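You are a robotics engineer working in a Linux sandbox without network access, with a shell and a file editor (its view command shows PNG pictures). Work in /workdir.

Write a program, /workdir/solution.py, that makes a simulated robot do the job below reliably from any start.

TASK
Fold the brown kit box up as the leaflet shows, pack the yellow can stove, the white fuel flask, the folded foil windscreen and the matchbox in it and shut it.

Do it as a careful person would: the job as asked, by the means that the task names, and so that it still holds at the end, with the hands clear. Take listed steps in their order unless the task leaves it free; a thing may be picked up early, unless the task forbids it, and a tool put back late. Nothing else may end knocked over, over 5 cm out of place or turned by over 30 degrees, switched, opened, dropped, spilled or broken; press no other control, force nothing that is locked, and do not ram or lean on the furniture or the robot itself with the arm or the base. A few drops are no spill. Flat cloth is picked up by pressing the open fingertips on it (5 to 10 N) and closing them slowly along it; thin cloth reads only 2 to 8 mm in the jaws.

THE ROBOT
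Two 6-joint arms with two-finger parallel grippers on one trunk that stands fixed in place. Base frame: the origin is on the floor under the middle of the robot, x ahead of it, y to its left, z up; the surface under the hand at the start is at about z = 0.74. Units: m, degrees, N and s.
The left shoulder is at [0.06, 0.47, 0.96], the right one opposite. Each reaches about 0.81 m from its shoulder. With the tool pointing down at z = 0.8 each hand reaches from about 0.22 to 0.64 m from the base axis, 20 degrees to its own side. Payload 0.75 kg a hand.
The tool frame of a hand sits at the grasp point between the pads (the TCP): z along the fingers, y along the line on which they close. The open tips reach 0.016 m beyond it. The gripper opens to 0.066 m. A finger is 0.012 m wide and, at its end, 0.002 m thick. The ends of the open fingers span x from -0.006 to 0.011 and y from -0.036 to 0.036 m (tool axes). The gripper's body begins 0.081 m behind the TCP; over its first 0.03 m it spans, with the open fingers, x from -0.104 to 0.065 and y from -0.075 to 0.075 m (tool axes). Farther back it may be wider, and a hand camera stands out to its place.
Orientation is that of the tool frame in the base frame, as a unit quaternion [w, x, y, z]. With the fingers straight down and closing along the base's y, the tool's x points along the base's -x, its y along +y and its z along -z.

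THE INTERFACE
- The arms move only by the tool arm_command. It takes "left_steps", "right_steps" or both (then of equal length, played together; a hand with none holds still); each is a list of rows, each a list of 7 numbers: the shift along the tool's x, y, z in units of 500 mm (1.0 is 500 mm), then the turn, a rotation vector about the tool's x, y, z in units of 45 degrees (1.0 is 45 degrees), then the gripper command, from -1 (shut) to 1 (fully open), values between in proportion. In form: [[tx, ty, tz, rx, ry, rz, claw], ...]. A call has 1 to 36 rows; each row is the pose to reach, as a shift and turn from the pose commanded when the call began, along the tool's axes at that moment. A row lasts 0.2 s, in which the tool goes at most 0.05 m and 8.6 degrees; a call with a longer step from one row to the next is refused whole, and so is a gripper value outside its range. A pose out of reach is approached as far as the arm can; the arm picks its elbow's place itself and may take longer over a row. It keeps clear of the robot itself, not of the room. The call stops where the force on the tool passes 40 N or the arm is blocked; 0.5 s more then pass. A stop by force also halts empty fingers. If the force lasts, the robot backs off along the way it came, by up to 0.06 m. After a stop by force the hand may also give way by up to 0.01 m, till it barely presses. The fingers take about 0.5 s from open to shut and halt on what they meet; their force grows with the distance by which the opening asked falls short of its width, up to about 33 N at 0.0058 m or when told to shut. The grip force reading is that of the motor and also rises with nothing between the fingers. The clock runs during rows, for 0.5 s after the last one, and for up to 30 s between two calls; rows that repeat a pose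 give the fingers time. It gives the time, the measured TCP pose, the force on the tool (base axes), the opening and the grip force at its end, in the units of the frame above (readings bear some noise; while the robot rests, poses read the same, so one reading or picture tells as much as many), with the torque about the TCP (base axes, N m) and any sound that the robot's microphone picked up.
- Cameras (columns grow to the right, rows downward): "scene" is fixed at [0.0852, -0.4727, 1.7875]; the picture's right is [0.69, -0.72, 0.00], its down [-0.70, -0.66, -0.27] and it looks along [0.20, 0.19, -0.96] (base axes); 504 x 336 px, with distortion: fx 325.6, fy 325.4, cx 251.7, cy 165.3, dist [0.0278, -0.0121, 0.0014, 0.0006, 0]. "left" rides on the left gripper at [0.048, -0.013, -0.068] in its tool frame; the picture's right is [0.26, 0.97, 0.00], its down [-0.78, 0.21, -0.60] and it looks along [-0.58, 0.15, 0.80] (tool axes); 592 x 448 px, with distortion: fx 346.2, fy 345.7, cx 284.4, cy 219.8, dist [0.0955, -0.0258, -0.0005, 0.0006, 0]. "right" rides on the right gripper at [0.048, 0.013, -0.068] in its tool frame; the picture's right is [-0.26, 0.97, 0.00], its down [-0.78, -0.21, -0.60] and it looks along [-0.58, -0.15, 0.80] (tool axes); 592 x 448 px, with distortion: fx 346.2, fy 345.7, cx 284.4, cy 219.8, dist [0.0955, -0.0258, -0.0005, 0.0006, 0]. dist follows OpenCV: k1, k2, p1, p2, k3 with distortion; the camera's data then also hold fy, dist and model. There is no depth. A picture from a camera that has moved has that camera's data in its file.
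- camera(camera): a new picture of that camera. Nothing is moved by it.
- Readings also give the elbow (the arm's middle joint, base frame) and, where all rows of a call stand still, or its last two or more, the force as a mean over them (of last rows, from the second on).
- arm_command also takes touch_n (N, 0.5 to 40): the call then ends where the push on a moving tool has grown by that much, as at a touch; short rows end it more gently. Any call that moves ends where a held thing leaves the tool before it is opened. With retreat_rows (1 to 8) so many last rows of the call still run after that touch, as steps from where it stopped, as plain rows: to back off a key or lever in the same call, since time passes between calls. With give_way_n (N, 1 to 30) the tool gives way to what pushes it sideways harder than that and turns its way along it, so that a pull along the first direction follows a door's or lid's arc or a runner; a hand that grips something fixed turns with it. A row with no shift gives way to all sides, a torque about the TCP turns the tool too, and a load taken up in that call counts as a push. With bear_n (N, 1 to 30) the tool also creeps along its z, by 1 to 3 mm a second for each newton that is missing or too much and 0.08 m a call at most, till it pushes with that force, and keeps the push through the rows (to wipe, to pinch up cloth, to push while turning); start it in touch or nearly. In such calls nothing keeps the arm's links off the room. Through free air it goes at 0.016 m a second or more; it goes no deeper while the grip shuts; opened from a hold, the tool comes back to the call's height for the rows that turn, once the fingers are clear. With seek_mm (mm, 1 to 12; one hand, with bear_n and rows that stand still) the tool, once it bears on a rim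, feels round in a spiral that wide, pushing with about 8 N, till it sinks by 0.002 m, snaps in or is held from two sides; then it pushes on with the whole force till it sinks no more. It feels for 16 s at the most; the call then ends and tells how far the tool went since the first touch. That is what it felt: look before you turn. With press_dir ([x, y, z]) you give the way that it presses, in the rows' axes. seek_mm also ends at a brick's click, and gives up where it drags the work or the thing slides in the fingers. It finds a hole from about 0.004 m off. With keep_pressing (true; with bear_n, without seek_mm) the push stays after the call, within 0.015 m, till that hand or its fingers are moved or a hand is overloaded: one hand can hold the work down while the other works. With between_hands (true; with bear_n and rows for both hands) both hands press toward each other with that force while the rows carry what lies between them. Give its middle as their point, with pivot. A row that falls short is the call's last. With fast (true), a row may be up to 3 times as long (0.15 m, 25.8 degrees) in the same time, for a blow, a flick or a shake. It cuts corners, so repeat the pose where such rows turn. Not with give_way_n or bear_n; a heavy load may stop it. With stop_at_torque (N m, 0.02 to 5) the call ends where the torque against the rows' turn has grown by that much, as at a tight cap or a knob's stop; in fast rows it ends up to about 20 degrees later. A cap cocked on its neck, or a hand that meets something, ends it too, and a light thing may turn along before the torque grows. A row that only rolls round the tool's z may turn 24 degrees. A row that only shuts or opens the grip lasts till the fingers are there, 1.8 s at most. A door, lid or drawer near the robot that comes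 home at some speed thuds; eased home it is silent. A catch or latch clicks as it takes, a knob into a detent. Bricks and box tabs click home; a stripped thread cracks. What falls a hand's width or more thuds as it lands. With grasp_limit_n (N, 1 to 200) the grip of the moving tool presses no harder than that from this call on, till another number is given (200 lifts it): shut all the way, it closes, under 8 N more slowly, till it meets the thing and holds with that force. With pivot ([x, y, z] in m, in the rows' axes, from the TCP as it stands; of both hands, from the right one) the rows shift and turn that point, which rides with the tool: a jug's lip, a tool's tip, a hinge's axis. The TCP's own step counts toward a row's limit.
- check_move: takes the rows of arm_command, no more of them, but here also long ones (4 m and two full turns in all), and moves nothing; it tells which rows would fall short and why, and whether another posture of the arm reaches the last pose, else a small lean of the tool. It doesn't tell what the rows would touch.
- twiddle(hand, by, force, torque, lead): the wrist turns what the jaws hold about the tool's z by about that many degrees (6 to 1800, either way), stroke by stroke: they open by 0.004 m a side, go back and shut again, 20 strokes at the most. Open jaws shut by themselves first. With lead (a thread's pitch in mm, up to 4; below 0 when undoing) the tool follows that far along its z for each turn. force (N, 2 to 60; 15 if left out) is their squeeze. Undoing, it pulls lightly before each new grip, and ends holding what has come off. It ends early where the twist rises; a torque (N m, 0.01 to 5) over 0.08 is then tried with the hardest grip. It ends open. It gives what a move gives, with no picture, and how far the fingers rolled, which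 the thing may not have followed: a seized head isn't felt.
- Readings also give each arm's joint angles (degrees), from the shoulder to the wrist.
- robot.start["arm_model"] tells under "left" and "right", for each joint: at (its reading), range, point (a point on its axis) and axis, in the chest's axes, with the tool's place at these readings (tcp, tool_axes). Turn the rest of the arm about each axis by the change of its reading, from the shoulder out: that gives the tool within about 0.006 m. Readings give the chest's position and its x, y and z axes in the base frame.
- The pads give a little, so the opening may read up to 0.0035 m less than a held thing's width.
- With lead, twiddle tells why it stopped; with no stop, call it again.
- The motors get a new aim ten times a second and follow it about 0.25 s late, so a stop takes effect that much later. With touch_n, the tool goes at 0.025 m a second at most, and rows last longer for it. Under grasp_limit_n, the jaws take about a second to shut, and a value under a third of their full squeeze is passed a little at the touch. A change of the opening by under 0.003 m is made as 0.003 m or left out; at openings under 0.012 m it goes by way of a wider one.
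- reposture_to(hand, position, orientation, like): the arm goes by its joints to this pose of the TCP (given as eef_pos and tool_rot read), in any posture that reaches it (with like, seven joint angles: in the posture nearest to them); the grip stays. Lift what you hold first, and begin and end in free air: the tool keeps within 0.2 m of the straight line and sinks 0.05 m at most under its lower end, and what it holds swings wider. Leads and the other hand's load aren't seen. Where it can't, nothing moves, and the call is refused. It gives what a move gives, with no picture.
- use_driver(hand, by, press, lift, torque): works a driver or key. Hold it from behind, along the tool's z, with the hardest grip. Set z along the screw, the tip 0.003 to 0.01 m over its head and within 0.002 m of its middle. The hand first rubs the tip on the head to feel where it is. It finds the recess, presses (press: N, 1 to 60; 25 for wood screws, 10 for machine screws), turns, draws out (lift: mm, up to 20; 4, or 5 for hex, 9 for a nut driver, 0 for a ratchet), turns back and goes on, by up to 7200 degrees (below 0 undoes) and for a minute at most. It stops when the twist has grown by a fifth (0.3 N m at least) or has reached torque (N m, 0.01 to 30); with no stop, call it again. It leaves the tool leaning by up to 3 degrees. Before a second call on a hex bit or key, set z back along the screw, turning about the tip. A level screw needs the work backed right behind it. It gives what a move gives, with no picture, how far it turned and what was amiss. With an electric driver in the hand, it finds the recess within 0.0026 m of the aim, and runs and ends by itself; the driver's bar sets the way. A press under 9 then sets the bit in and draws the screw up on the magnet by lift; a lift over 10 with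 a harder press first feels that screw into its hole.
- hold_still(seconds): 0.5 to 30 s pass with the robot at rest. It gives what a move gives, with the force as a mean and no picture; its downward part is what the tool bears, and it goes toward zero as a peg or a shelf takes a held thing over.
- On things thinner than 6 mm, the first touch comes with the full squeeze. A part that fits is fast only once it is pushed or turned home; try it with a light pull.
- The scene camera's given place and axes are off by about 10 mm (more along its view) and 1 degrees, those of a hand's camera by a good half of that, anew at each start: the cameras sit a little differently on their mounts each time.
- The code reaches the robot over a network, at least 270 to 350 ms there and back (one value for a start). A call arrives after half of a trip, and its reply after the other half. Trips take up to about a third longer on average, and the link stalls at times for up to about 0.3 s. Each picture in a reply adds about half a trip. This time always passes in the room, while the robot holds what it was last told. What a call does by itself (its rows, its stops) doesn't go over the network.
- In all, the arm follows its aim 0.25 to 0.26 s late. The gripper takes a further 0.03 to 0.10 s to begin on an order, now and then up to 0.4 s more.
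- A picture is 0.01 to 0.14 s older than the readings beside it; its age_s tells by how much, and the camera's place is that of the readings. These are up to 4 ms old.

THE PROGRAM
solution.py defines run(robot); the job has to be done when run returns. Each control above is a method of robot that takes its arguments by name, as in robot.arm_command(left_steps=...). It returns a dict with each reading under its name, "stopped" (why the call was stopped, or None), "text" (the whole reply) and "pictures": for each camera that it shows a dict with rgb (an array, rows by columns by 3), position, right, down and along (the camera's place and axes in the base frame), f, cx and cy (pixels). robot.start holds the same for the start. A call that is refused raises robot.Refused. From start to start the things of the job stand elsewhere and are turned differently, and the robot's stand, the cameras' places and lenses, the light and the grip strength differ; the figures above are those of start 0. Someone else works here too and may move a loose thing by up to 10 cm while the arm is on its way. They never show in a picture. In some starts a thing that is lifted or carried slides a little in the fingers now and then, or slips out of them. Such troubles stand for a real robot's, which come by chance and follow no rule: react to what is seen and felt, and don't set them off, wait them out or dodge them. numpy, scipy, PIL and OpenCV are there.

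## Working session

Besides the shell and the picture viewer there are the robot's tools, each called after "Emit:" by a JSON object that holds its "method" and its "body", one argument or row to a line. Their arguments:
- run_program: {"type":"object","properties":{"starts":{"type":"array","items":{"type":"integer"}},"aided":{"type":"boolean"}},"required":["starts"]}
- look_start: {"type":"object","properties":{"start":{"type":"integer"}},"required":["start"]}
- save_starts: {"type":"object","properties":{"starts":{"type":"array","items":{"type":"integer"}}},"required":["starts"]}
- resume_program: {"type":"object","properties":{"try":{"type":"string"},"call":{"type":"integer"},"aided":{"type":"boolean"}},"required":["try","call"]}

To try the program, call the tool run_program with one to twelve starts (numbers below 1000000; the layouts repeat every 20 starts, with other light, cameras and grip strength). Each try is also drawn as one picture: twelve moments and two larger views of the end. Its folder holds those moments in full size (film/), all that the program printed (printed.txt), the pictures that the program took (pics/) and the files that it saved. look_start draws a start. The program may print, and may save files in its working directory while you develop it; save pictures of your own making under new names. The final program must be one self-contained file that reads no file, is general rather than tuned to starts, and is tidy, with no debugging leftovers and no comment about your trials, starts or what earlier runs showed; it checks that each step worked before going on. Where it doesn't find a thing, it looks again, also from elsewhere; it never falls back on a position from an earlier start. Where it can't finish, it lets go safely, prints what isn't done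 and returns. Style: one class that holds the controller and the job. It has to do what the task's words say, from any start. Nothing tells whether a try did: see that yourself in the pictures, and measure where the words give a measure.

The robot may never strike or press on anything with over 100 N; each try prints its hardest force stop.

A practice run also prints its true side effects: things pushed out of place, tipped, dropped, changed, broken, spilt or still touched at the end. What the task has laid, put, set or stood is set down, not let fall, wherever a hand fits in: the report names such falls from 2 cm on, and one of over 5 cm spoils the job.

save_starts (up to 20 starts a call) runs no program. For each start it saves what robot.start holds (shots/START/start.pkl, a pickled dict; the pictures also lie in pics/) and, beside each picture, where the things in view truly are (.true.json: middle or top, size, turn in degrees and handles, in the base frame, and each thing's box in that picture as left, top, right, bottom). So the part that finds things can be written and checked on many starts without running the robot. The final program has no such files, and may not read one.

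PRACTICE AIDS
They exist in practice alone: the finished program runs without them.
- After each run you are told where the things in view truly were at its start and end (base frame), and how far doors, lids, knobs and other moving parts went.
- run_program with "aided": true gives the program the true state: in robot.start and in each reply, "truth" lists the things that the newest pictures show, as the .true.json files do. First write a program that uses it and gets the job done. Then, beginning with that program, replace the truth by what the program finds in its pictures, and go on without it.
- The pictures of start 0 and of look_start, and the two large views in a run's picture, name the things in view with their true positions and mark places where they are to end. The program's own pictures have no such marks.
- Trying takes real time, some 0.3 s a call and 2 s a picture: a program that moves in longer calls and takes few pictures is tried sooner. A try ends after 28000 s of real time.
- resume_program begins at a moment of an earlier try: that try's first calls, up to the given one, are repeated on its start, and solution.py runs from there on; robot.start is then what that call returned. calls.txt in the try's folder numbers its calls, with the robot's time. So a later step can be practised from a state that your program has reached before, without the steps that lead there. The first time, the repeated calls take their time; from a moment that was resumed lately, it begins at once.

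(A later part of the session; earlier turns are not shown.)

View /workdir/runs/112_start201/film.png

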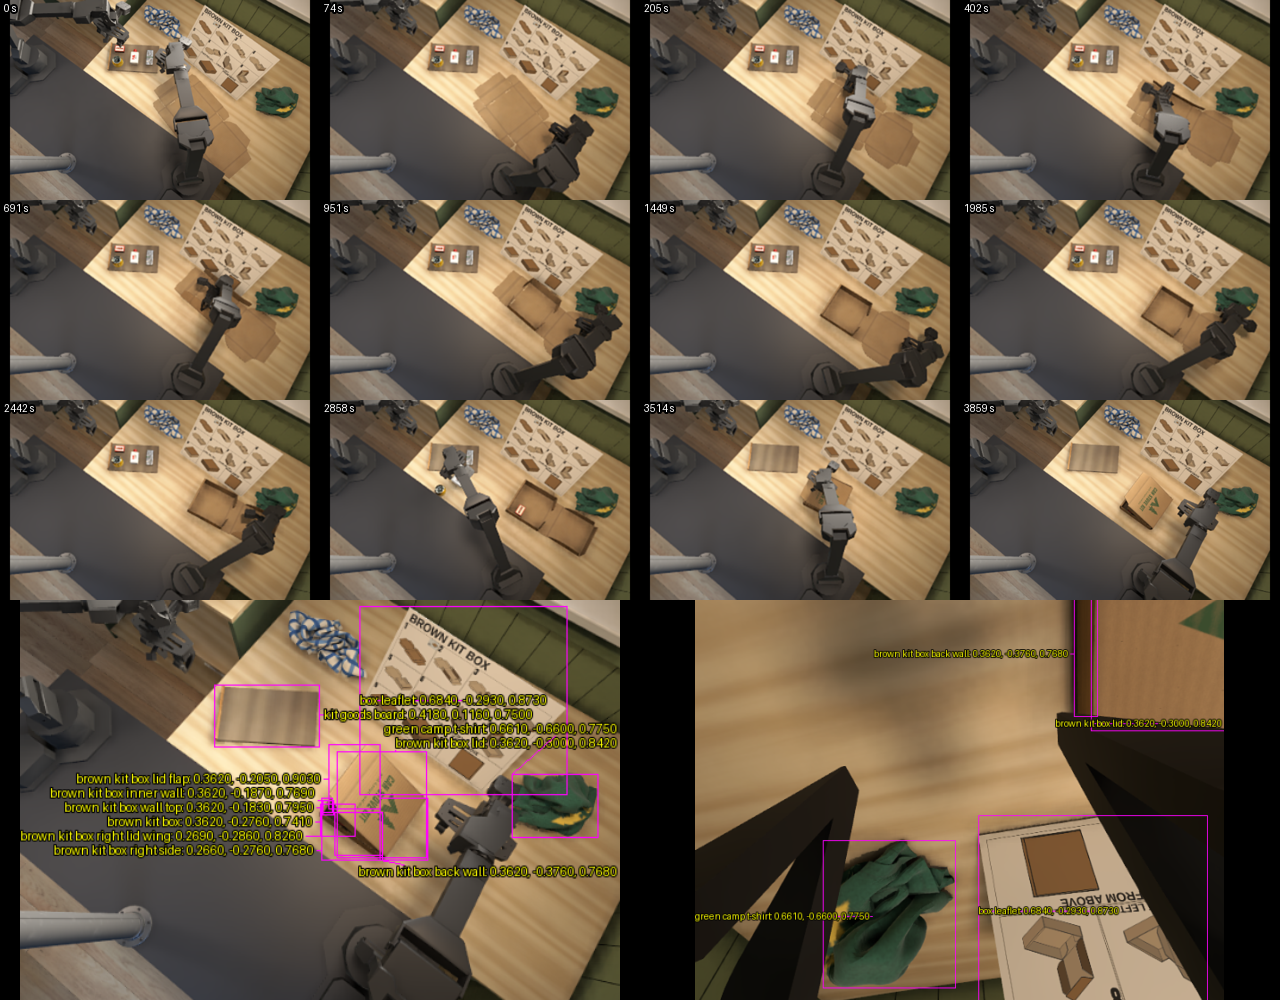

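View /workdir/runs/112_start210/film.png

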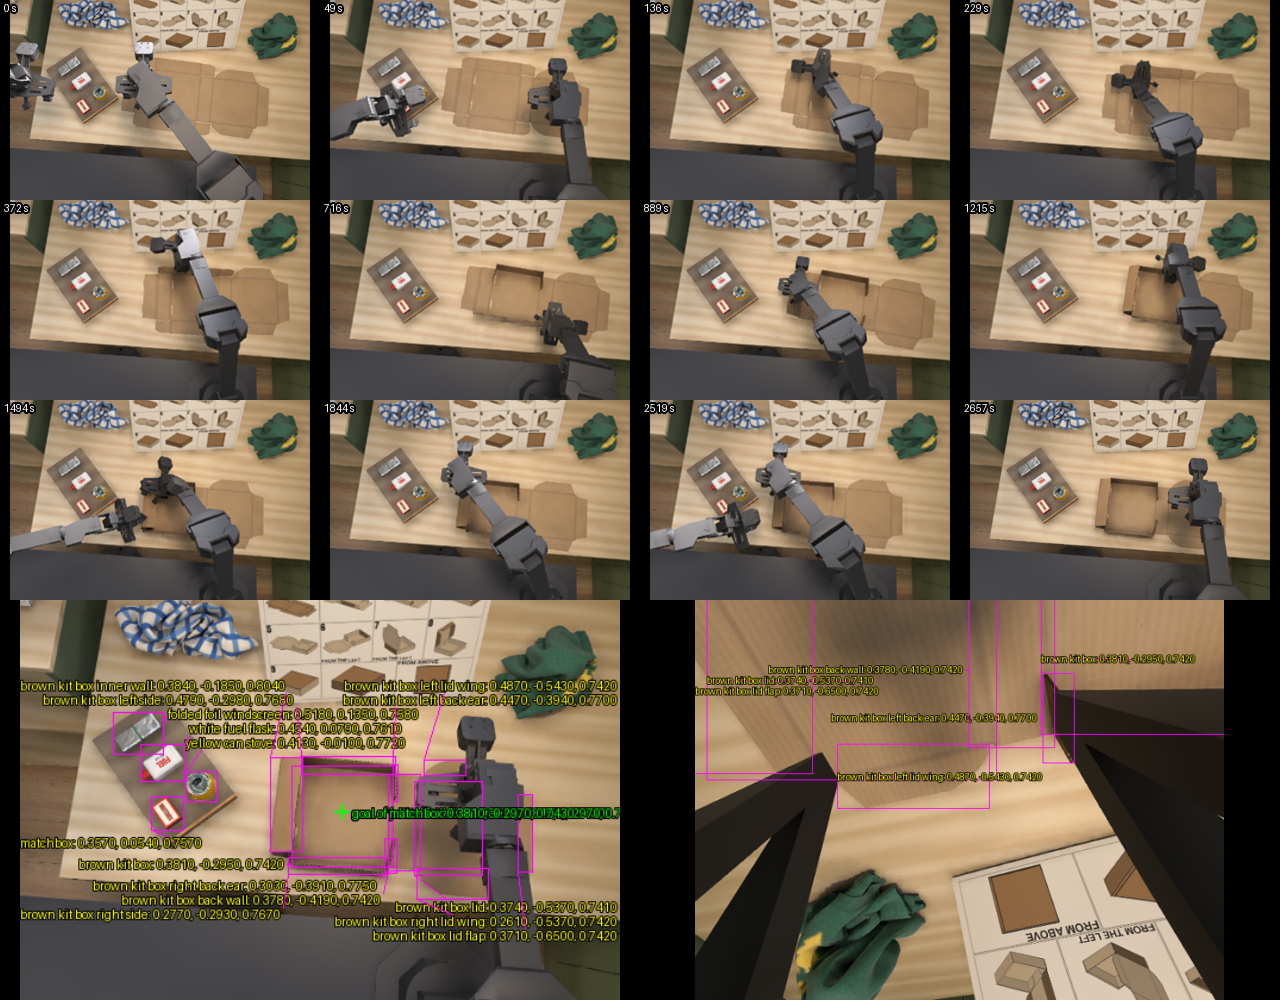

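View /workdir/runs/112_start220/film.png

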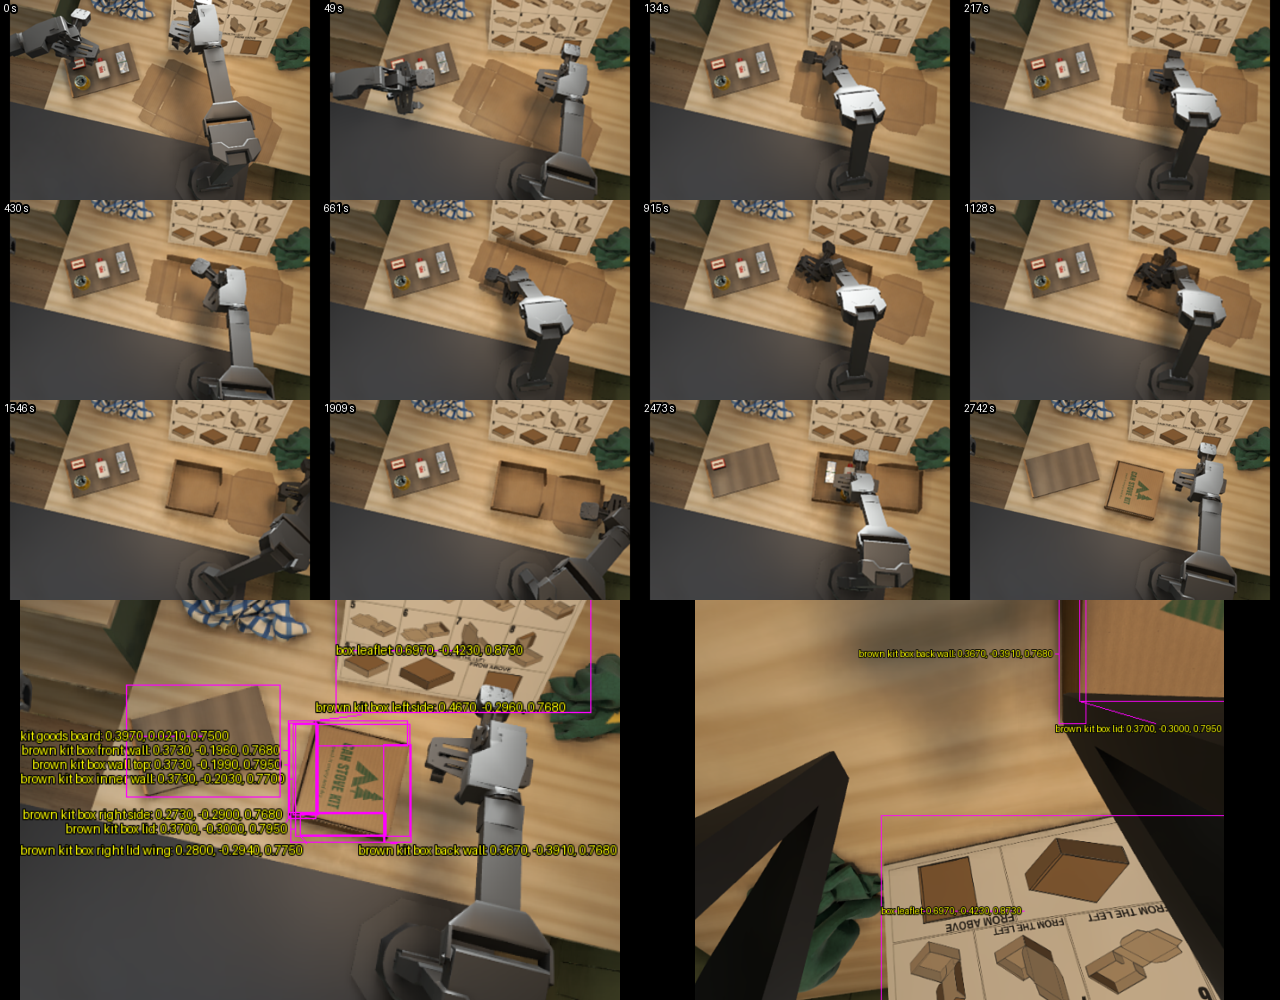

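```bash
cd /workdir; cat > mont.py <<'EOF'
import sys,cv2,numpy as np,glob
run,cols,scale=sys.argv[1],int(sys.argv[2]),float(sys.argv[3]); ims=[]
for n in sys.argv[4:]:
    f=glob.glob(f'runs/{run}/pics/{int(n):03d}_*.png')[0]; im=cv2.resize(cv2.imread(f),(592,448))[::-1,::-1].copy(); im=cv2.resize(im,None,fx=scale,fy=scale,interpolation=cv2.INTER_CUBIC)
    cv2.putText(im,n,(5,20),0,.7,(0,255,255),2); ims.append(im)
while len(ims)%cols: ims.append(ims[0]*0)
cv2.imwrite(f'v/{run}.png',np.vstack([np.hstack(ims[i:i+cols]) for i in range(0,len(ims),cols)]))
EOF
python3 mont.py 112_start210 3 .85 311 374 514 530 538 554 564 597 631; python3 mont.py 112_start201 3 .85 1459 1472 1485 1492 1502 1517 1519 1527 1536
python3 - <<'EOF'
for r,a,b in (('112_start210',495,720),('112_start201',1366,1490),('112_start220',1170,1216)):
    L=[l.split() for l in open(f'/workdir/runs/{r}/calls.txt')]; L=[l for l in L if l and l[0].isdigit()]; T={int(l[0]):(float(l[1]),l[3]) for l in L}
    print(r,' '.join((f'\n#{n}:' if T[n][1]=='camera' else '')+f"{T[n][0]-T[n-1][0]:.1f}{'' if T[n][1]=='arm_command' else T[n][1][0]}" for n in range(a,b)))
EOF
ls runs/112_start210/film
```

```text
112_start210 3.5 2.4 1.5 
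#498:0.4c 3.1 
#500:0.3c 5.3 1.8 1.7 3.7 2.3 4.6 
#507:0.4c 2.9 3.3 1.1r 
#511:0.5c 3.6 
#513:0.4c 3.5 2.5 1.2 1.9 1.5 1.1 1.5 1.7 4.7 1.5 2.1 1.3 1.4 1.5 2.1 2.1 3.5 3.9 2.7 1.0 3.7 1.7 1.6 3.3 1.7 
#539:0.4c 4.9 1.7 1.7 2.0 2.3 4.5 
#546:0.4c 2.9 3.2 2.5 1.9 1.5 1.1 1.5 1.8 4.7 1.5 2.2 1.3 1.3 1.4 2.1 2.0 3.5 4.0 2.6 1.0 3.5 1.9 1.5 3.3 1.7 
#572:0.4c 4.9 1.8 1.7 1.7 2.3 4.5 
#579:0.4c 2.9 3.1 2.5 1.3 1.8 1.6 1.1 1.5 1.7 4.7 1.5 2.1 1.5 1.4 1.3 2.1 2.1 3.5 4.1 2.5 1.1 3.5 1.7 1.5 3.3 1.6 
#606:0.5c 4.9 1.8 1.8 1.6 2.3 4.5 
#613:0.5c 2.9 3.3 
#616:0.4c 3.5 
#618:0.5c 3.6 2.6 1.9 1.3 1.1 1.5 1.7 4.7 1.6 2.0 1.3 1.3 1.3 2.3 2.1 3.4 4.4 2.5 1.1 3.5 1.8 1.5 3.2 1.7 
#643:0.5c 4.9 1.7 1.7 1.9 2.3 4.5 
#650:0.4c 2.8 3.2 2.5 1.3 1.9 1.3 1.1 1.6 1.7 4.7 1.5 2.1 1.3 1.2 1.3 2.1 2.1 3.5 4.0 2.5 1.1 3.4 1.8 1.5 3.1 1.7 
#677:0.4c 5.1 1.7 1.7 1.7 2.3 4.5 
#684:0.4c 2.8 3.3 2.6 1.3 1.4 1.9 1.5 1.1 1.5 1.7 1.2 4.6 1.5 2.0 1.3 1.3 1.3 2.4 2.1 3.5 3.9 2.5 1.2 3.8 1.7 1.4 3.3 1.7 1.8 1.4 1.6 1.8 2.5 2.5 
#719:0.4c
112_start201 
#1366:0.3c 4.6 1.7 2.7 3.5 2.3 4.8 
#1373:0.4c 3.6 4.5 1.7 1.2 2.3 2.2 1.8 1.6 
#1382:0.4c 2.8 1.9 3.3 5.1 4.8 4.7 10.8h 6.7 1.7 1.9 2.4 
#1394:0.4c 3.5 3.2 7.0 4.8 3.9 3.7 2.9 4.4 8.1 8.1 2.4 3.4 
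#1407:0.4c 5.5 1.8 2.5 1.9 2.3 4.1 
#1414:0.4c 3.8 4.2 1.6 1.3 1.3 2.3 2.1 1.9 1.8 
#1424:0.5c 4.0 2.5 5.5 5.0 3.3 3.7 2.9 4.1 3.1 2.9 1.3 15.9h 5.1 1.6 
#1439:0.4c 1.4 
#1441:0.4c 6.7 1.8 2.2 2.0 2.4 4.1 
#1448:0.4c 3.8 4.1 1.7 1.3 2.3 2.2 1.7 2.0 
#1457:0.4c 3.8 2.6 4.0 4.8 3.7 3.4 2.9 4.1 1.1r 1.3 3.1 2.9 1.4 15.9h 5.1 1.7 1.2r 
#1475:0.4c 3.3 3.6 20.8h 3.6 3.2 
#1481:0.4c 6.6 
#1483:0.4c 4.2 3.4 20.9h 3.5 2.0 
#1489:0.3c
112_start220 1.7 2.5 3.3 2.3 4.9 
#1175:0.4c 2.8 4.5 1.6 1.3 1.3 2.3 1.9 1.7 1.7 
#1185:0.3c 3.2 2.0 3.9 5.1 4.7 4.7 10.8h 6.7 1.8 1.9 2.1 
#1197:0.4c 3.6 3.5 7.5 4.9 3.5 4.0 3.5 1.1 4.3 1.2r 3.2 2.9 1.4 15.8h 5.1 1.8 1.2r 
#1215:0.3c
00_0s.png
01_49s.png
02_136s.png
03_229s.png
04_372s.png
05_716s.png
06_889s.png
07_1215s.png
08_1494s.png
09_1844s.png
10_2519s.png
11_2657s.png
```

View /workdir/v/112_start210.png

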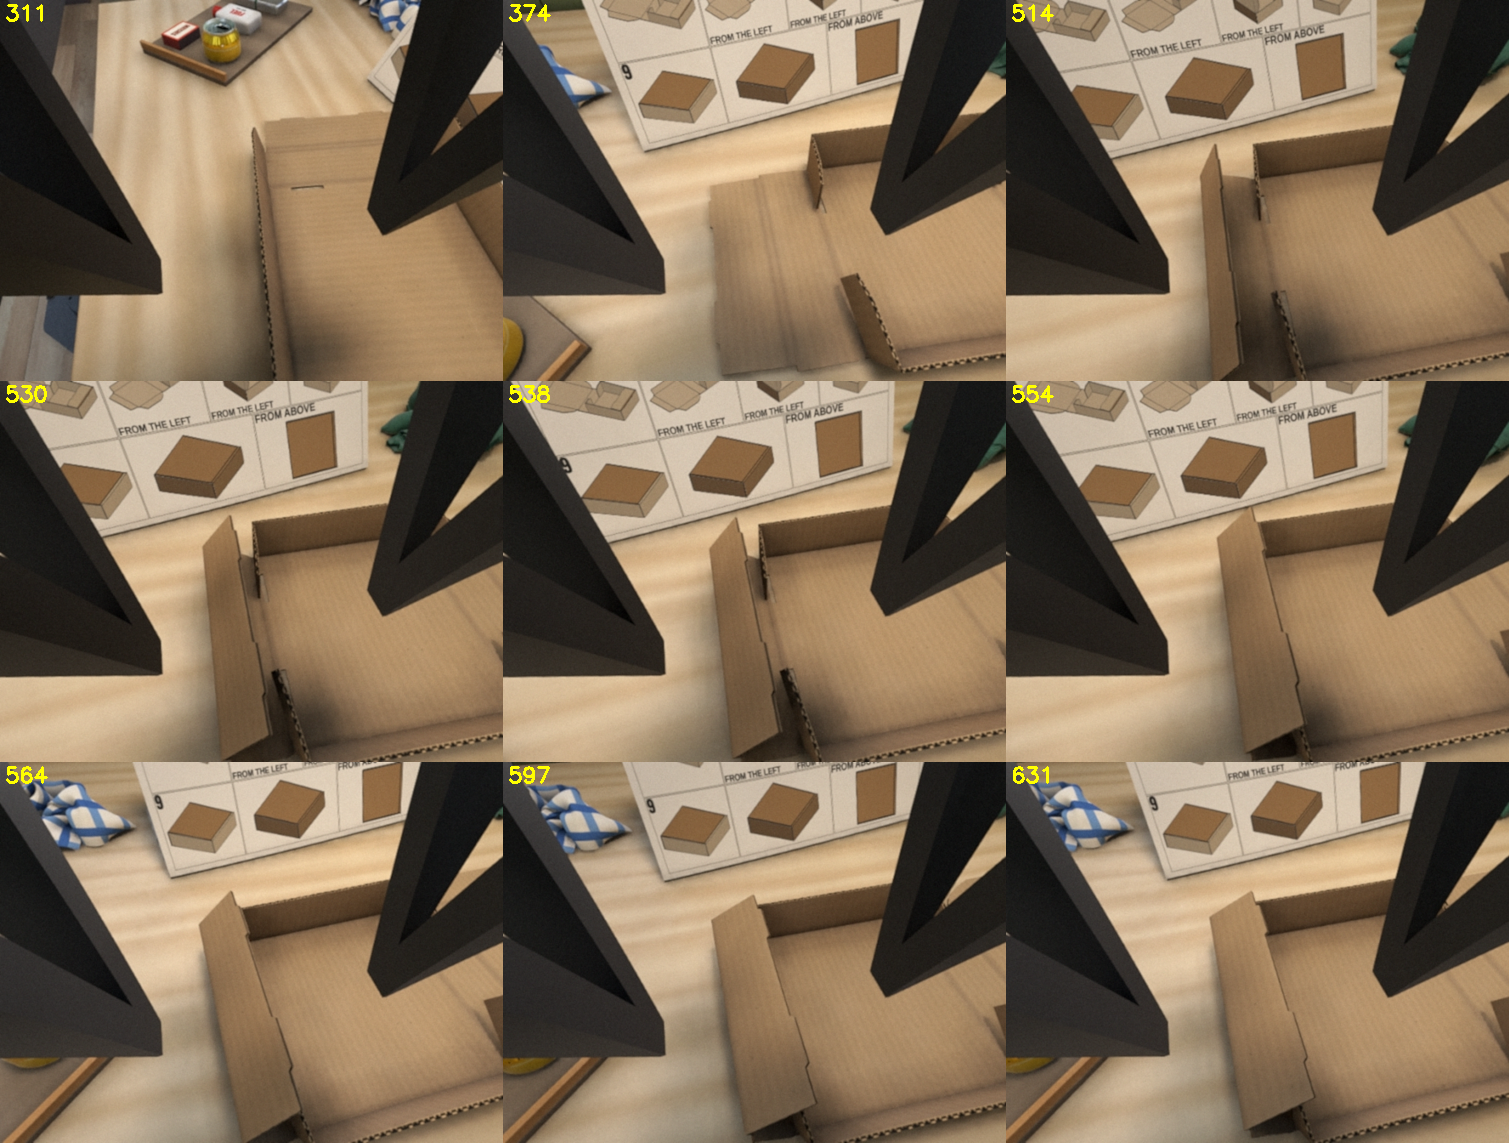

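View /workdir/v/112_start201.png

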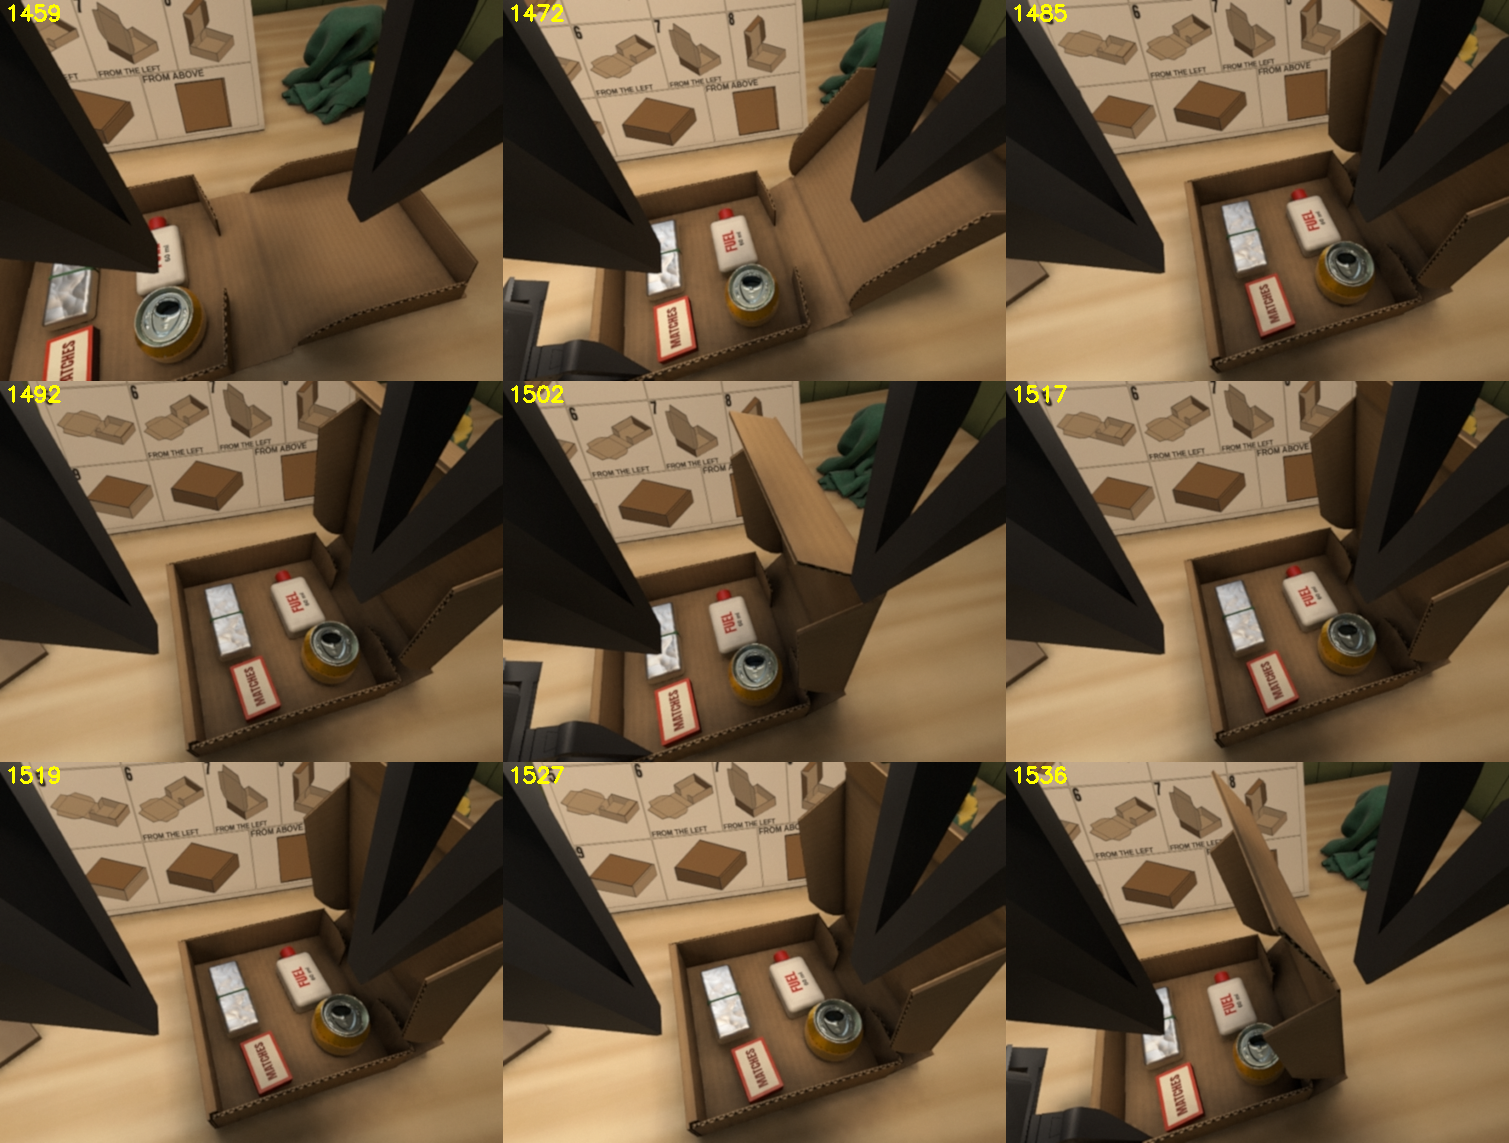

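```bash
cd /workdir; sed -n 1,95p src/p2_vision.py; cat runs/112_start210/pics/311_right.json; echo; grep -n "def draw" -A16 hv.py
```

```text
    # ------------------------------------------------------------------ seeing the box
    def camera(self, picture, state):
        """Where the camera truly is, and its axes."""
        if 'hand' not in picture:
            return picture['camera']
        arm, play = state[ARM[picture['hand']]], state[PLAY]
        p, axes = forward(picture['hand'], picture['joints'] + arm[:6])
        place, turn = self.mount[picture['hand']]
        return (p + axes @ (place + arm[6:9]) + play[:3],
                from_rotvec(np.radians(play[3:])) @ axes @ from_rotvec(np.radians(arm[9:])) @ turn)

    def finger_pixels(self, picture, state, points):
        """Pixels of points that are given in tool axes."""
        arm = state[ARM[picture['hand']]]
        place, turn = self.mount[picture['hand']]
        return project(picture, (place + arm[6:9], from_rotvec(np.radians(arm[9:])) @ turn), points)

    def develop(self, picture, name):
        """Add to a picture its tones, the joints at which it was taken and what the fingers leave free of it."""
        axes = Rotation.from_matrix(np.array([picture['right'], picture['down'], picture['along']]).T).as_matrix()
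        picture = dict(picture, tones=tones(picture['rgb']), camera=(np.array(picture['position']), axes))
        if name in HANDS:
            place, turn = self.mount[name]
            axes = axes @ turn.T
            picture.update(hand=name,
                           joints=inverse(name, picture['position'] - axes @ place, axes, self.read_joints(name)))
        self.mask_fingers(picture, name in self.fingers_seen)
        return picture

    def mask_fingers(self, picture, fingers):
        free = np.pad(np.ones(np.array(picture['rgb'].shape[:2]) - 6, np.float32), 3)
        for side in (1, -1) if fingers else ():
            a, b, c, d = self.finger_pixels(picture, self.state, FINGER * [1, side, 1])
            outline = np.int32([b + 9 * (a - b), b, c, c + 9 * (d - c)])
            cv2.fillPoly(free, [outline], 0)
            cv2.polylines(free, [outline], True, 0, 13)
        picture['free'] = free

    def box_edges(self, picture, state, skip, reach):
        """The edges that the box shows in this state: a function that gives their pixels in any state,
        and their normals, kinds, widths and panels."""
        frames, camera = panel_frames(state), self.camera(picture, state)
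        turns, angle = frames[0][MARK_PANEL], state[FOLDS][MARK_PANEL]
        points = (turns @ MARK_PLACE[..., None])[..., 0] + frames[1][MARK_PANEL]
        distance = np.linalg.norm(camera[0] - points, axis=1)
        view = ((camera[0] - points)[:, None] @ turns)[:, 0] / distance[:, None]
        out = np.cross(MARK_ALONG, Z)
        facing, above = (view * out).sum(1), view[:, 2]
        width = (np.where(MARK_CREASE, 1.6 * np.abs(above), facing) / np.hypot(facing, above)
                 * CARD * picture['f'] / distance)
        kind = np.where(MARK_CREASE, 2 * (angle < 35), width > .8).astype(int)
        bend = np.radians(angle.clip(0, 120))[:, None]
        inside = np.minimum(above, (view * (Z * np.cos(bend) - out * np.sin(bend))).sum(1))
        valley, ridge = (inside > .1) & ~np.isin(MARK_PANEL, family('wall top')), (inside < -.1) & (angle > 40)
        corner = (Z - out * np.tan(bend / 2)) * np.where(ridge[:, None], -np.cos(bend / 2), 1)
        local = MARK_PLACE + np.where(MARK_CREASE[:, None], corner,
                                      np.outer(np.sign(above) * (kind != 1), Z)) * CARD / 2
        points = (turns @ local[..., None])[..., 0] + frames[1][MARK_PANEL]
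        pixels = project(picture, camera, points)
        along = project(picture, camera, points + (turns @ MARK_ALONG[..., None])[..., 0] * .001) - pixels
        size = np.array(picture['rgb'].shape[1::-1])
        use = ((np.abs(pixels - size / 2) < size / 2 + reach).all(1) & ~np.isin(MARK_PANEL, skip)
               & (np.linalg.norm(along, axis=1) > .25) & (~MARK_CREASE | valley | ridge))
        use[use] = ~hidden(points[use], MARK_PANEL[use], frames, camera[0])
        local, panel = local[use], MARK_PANEL[use]

        def pixels_in(state):
            turns, shifts = panel_frames(state)
            return project(picture, self.camera(picture, state),
                           (turns[panel] @ local[..., None])[..., 0] + shifts[panel])

        return pixels_in, unit_rows(along[use])[:, ::-1] * [1, -1], kind[use], width[use], panel

    def finger_edges(self, picture, state):
        """As box_edges, for the ends of the fingers."""
        a, b, c, d = FINGER
        ends = [(a, b, np.linspace(.6, .96, 16)), (b, c, np.linspace(.2, .8, 12)), (c, d, np.linspace(.04, .4, 16))]
        points, along = [np.array([v * [1, side, 1] for side in (1, -1) for v in column]) for column in
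                         zip(*[(p + (q - p) * s, q - p) for p, q, shares in ends for s in shares])]
        along = self.finger_pixels(picture, state, points + along * .01) - self.finger_pixels(picture, state, points)
        outward = unit_rows(along)[:, ::-1] * [1, -1] * np.sign(points[:, 1:2])
        none = np.zeros(len(points), int)
        return lambda s, shift=0: self.finger_pixels(picture, s, points - shift), outward, none, none, none

    def fit(self, picture, edges, state, reach):
        """Move the state so that the edges fall on those of the picture, up to reach pixels away.
        Returns the state, its covariance and, for each edge point, how well it is borne out (nan if covered)."""
        pixels_in, normals, kinds, widths, _ = edges
        prior, spread = self.state, self.spread
        if len(normals) < 10:
            return state.copy(), spread, np.full(len(normals), np.nan)
        pixels, sigma = pixels_in(state), np.sqrt(np.diag(spread))
        slopes = np.array([((pixels_in(state + nudge * 1e-3) - pixels) * normals).sum(1) * 1e3 / s
                           if s else np.zeros(len(pixels))
{"position": [0.3483, -0.4817, 1.0095], "right": [-0.9506, 0.3103, -0.004], "down": [0.2435, 0.7537, 0.6104], "along": [0.1925, 0.5793, -0.7921], "f": 346.2, "cx": 284.4, "cy": 219.8, "fy": 345.7, "dist": [0.0955, -0.0258, -0.0005, 0.0006, 0], "model": "radial", "age_s": 0.076}
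24:def draw(c,pic,label='',edges=None,state=None,sup=None):
25-    edges=edges or c.edges; state=c.trial if state is None else state; sup=c.support if sup is None else sup
26-    im=(255*(pic['rgb']/255.)**.75).astype(np.uint8); im[pic['free']<.5]//=2; im=im.copy()
27-    for (u,v),s,k in zip(edges[0](state),sup,edges[2]):
28-        if s==s: cv2.circle(im,(int(u*16+.5),int(v*16+.5)),14,((0,255,0),(0,255,255),(0,90,255))[k] if s>.5 else (255,0,0),-1,cv2.LINE_AA,4)
29-    im=im[::-1,::-1].copy(); cv2.putText(im,label,(5,22),0,.7,(255,255,0),2); return im
30-def boxerr(c):
31-    t=c.th['brown kit box']; return np.r_[(c.state[PLACE][:2]-t['centre'][:2])*1e3,(c.state[PLACE][2]-t['yaw'])%360-180]
32-np.set_printoptions(precision=1,suppress=True,linewidth=200)
```

```bash
cd /workdir; sed -n 1,75p src/p0b_sight.py; for r in runs/10[3-6]_*; do [ -f $r/out.txt ] && { echo $r; grep -oE "SR:[0-9]+/[0-9]+" $r/out.txt | head -12 | tr '\n' ' '; echo;  grep -oE "(fl|wL|wR):[0-9]+/[0-9]+" $r/out.txt | head -24 | tr '\n' ' '; echo; }; done
```

```text
# ---- the box: x across it, y toward its front wall
def mirrored(outline, signs=(-1, 1)):
    return [(x * signs[0], y * signs[1]) for x, y in outline[::-1]]


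def whole(half):
    return half + mirrored(half)


SIDE = [(.0965, -.0935), (.149, -.0935), (.149, .0935), (.0965, .0935)]
EAR = [(.147, .0935), (.147, .131), (.136, .1512), (.1, .1512), (.1, .0935)]
WING = [(.092, -.327), (.1345, -.3095), (.1345, -.204), (.128, -.188), (.118, -.173), (.106, -.1615), (.092, -.155)]
SLOT = [(.035, .0876), (.035, .0924), (.0716, .0924), (.0716, .0876)]
# each panel's parent, and its outline on the flat blank, anticlockwise from one end of its crease to the other
PANELS = {
    'floor': (None, whole([(.0965, -.0965), (.0965, .0965)])),
    'far side': ('floor', SIDE),
    'near side': ('floor', mirrored(SIDE)),
    'far front ear': ('far side', EAR),
    'far back ear': ('far side', mirrored(EAR, (1, -1))),
    'near front ear': ('near side', mirrored(EAR)),
    'near back ear': ('near side', mirrored(mirrored(EAR, (1, -1)))),
    'front wall': ('floor', whole([(.097, .0965), (.097, .1495)])),
    'wall top': ('front wall', whole([(.097, .1495), (.0925, .156)])),
    'inner wall': ('wall top', whole([(.0925, .156), (.0895, .206), (.069, .206), (.067, .2088), (.039, .2088),
                                      (.037, .206)])),
    'back wall': ('floor', whole([(-.097, -.0965), (-.097, -.1495)])),
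    'lid': ('back wall', whole([(-.092, -.1495), (-.092, -.332)])),
    'far wing': ('lid', WING),
    'near wing': ('lid', mirrored(WING)),
    'flap': ('lid', whole([(-.086, -.332), (-.0755, -.3775)]))}
NAMES = list(PANELS)
OUTLINES = [np.pad(outline, ((0, 0), (0, 1))) for _, outline in PANELS.values()]
# the outline of an open finger as the hand's camera sees it, in tool axes
FINGER = np.array([[-.0133, .0333, -.0348], [-.0015, .0327, .0151], [.008, .0337, .0167], [.0177, .0521, -.0293]])

# ---- what is estimated from pictures: for each hand its joint offsets and how its camera sits,
# the play in the pose of one picture, the box's place (x, y, yaw) and the angle of each panel to its parent
ARM = {'left': slice(0, 12), 'right': slice(12, 24)}
PLAY, PLACE, FOLDS = slice(24, 30), slice(30, 33), slice(33, 48)
ARM_SPREAD = np.array([1.5, 1, 1, 2.5, 2, 2, .005, .005, .005, .6, .6, .6])
PLAY_SPREAD = np.array([.0006, .0006, .0006, .1, .1, .1])


def family(name):
    """The numbers of a panel and of all that hang on it."""
    return [NAMES.index(name)] + [i for child in NAMES if PANELS[child][0] == name for i in family(child)]


def half_planes(outline):
    """Eight rows (a, b, c) such that ax + by + c tells how far outside the outline's hull a point is."""
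    hull = cv2.convexHull(np.float32(outline[:, :2]))[:, 0].astype(float)
    normals = np.array([unit([y, -x]) for x, y in np.roll(hull, -1, 0) - hull])
    return np.resize(np.c_[normals, -(normals * hull).sum(1)], (8, 3))


HULLS = np.array([half_planes(outline) for outline in OUTLINES])


def blank_marks(spacing=.005):
    """Points along the blank's cut edges and creases: panel, place, direction, and whether on a crease."""
    marks = []
    slots = [(0, np.pad(slot, ((0, 0), (0, 1)))) for slot in (SLOT, mirrored(SLOT))]
    for panel, outline in list(enumerate(OUTLINES))[1:] + slots:
        for i, (a, b) in enumerate(zip(np.roll(outline, 1, 0), outline)):
            crease, along = panel > 0 and i == 0, unit(b - a)
            n = int(np.linalg.norm(b - a) / spacing / (1 + crease) - .2)
            for p in a + (b - a) * (np.arange(n)[:, None] + .5) / max(n, 1):
                beyond = p + np.cross(along, Z) * .0005 + Z
                if crease or NAMES[panel] in ('floor', 'inner wall') or (HULLS @ beyond).max(1).min() > 0:
                    marks.append((panel, p, along, crease))
    return [np.array(column) for column in zip(*marks)]

runs/103_start122
SR:21/20 SR:33/34 SR:79/78 SR:89/87 SR:83/88 SR:82/88 SR:84/89 SR:85/89 SR:85/89 SR:85/89 SR:85/89 SR:85/89 
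fl:3/3 fl:19/21 fl:63/34 fl:35/34 fl:83/92 fl:97/99 wL:0/3 wL:15/21 wL:15/21 wL:36/40 wL:92/91 wL:87/91 wR:1/0 fl:103/99 wL:87/91 wR:5/0 fl:103/99 wL:87/91 wR:15/19 fl:103/99 wL:86/91 wR:40/39 fl:103/99 wL:86/91 
runs/103_start136
SR:20/20 SR:37/35 SR:92/77 SR:78/77 SR:91/86 SR:84/86 SR:87/83 SR:87/82 SR:94/89 SR:96/89 SR:96/89 
fl:4/5 fl:21/24 fl:48/48 fl:87/94 fl:87/94 fl:89/97 wL:3/5 wL:18/23 wL:37/42 wL:37/42 wL:91/90 wL:97/96 wL:91/95 wR:13/20 wL:91/95 wR:35/39 wL:90/95 wR:81/92 wL:90/95 wR:98/95 fl:66/75 fl:64/75 fl:66/75 fl:66/75 
runs/103_start149
SR:1/1 SR:1/0 SR:0/0 SR:19/20 SR:34/33 SR:82/80 SR:100/86 SR:90/86 SR:100/86 SR:100/86 SR:86/82 SR:86/82 
fl:5/5 fl:20/24 fl:68/38 fl:39/38 fl:83/91 fl:88/99 wL:7/12 wL:27/31 wL:73/73 wL:94/93 wL:89/93 wR:9/0 wL:88/93 wR:8/0 wL:88/93 wR:3/0 wL:88/93 wR:12/0 wL:88/93 wL:88/93 wR:9/0 wL:88/93 wR:0/0 wL:88/93 
runs/104_start131


runs/104_start138
SR:20/20 SR:37/35 SR:79/80 SR:82/82 
fl:5/3 fl:21/21 fl:37/39 fl:90/92 wL:0/2 wL:18/21 wL:36/40 wL:89/88 wL:93/92 wR:12/19 wR:36/39 wR:95/93 
runs/104_start145
SR:20/20 SR:37/34 SR:89/80 
fl:12/12 fl:21/25 fl:81/82 fl:93/96 wL:2/5 wL:18/23 wL:33/35 wL:88/88 wL:96/95 wR:15/20 wR:35/41 wR:95/94 
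runs/105_start169
SR:20/20 SR:38/36 SR:86/81 
fl:2/3 fl:21/23 fl:43/42 fl:89/92 wL:7/11 wL:23/27 wL:41/44 wL:96/95 wR:13/18 wR:38/40 wR:90/88 wR:92/91 wR:78/90 
runs/105_start171
SR:21/20 SR:36/34 SR:83/82 SR:88/87 
fl:3/3 fl:21/22 fl:38/34 fl:86/87 fl:94/95 wL:4/7 wL:18/25 wL:42/45 wL:90/89 wL:96/95 wR:6/5 wR:20/23 wR:78/77 wR:96/94 
runs/105_start179
SR:17/19 SR:37/34 SR:71/72 SR:84/89 SR:89/89 
fl:14/15 fl:35/35 fl:87/88 fl:94/96 wL:3/8 wL:19/24 wL:36/41 wL:91/91 wL:98/97 wR:14/20 wR:38/41 wR:95/94 
runs/106_start193
SR:2/1 SR:21/21 SR:37/35 SR:72/72 SR:88/88 
fl:16/21 fl:16/21 fl:40/38 fl:79/76 fl:74/76 fl:88/75 fl:71/75 fl:87/75 fl:70/75 fl:86/91 fl:88/91 wL:3/0 wL:13/0 wL:3/1 wL:3/1 wL:16/1 wL:3/0 wL:3/0 wL:12/0 wL:3/1 wL:3/1 wL:3/0 wL:3/1 wL:3/1 
runs/106_start194
SR:12/13 SR:32/29 SR:78/78 SR:88/88 
fl:2/3 fl:22/25 fl:77/77 fl:95/97 wL:2/5 wL:17/22 wL:34/39 wL:91/90 wL:96/94 wR:14/20 wR:39/42 wR:95/94 
runs/106_start195
```

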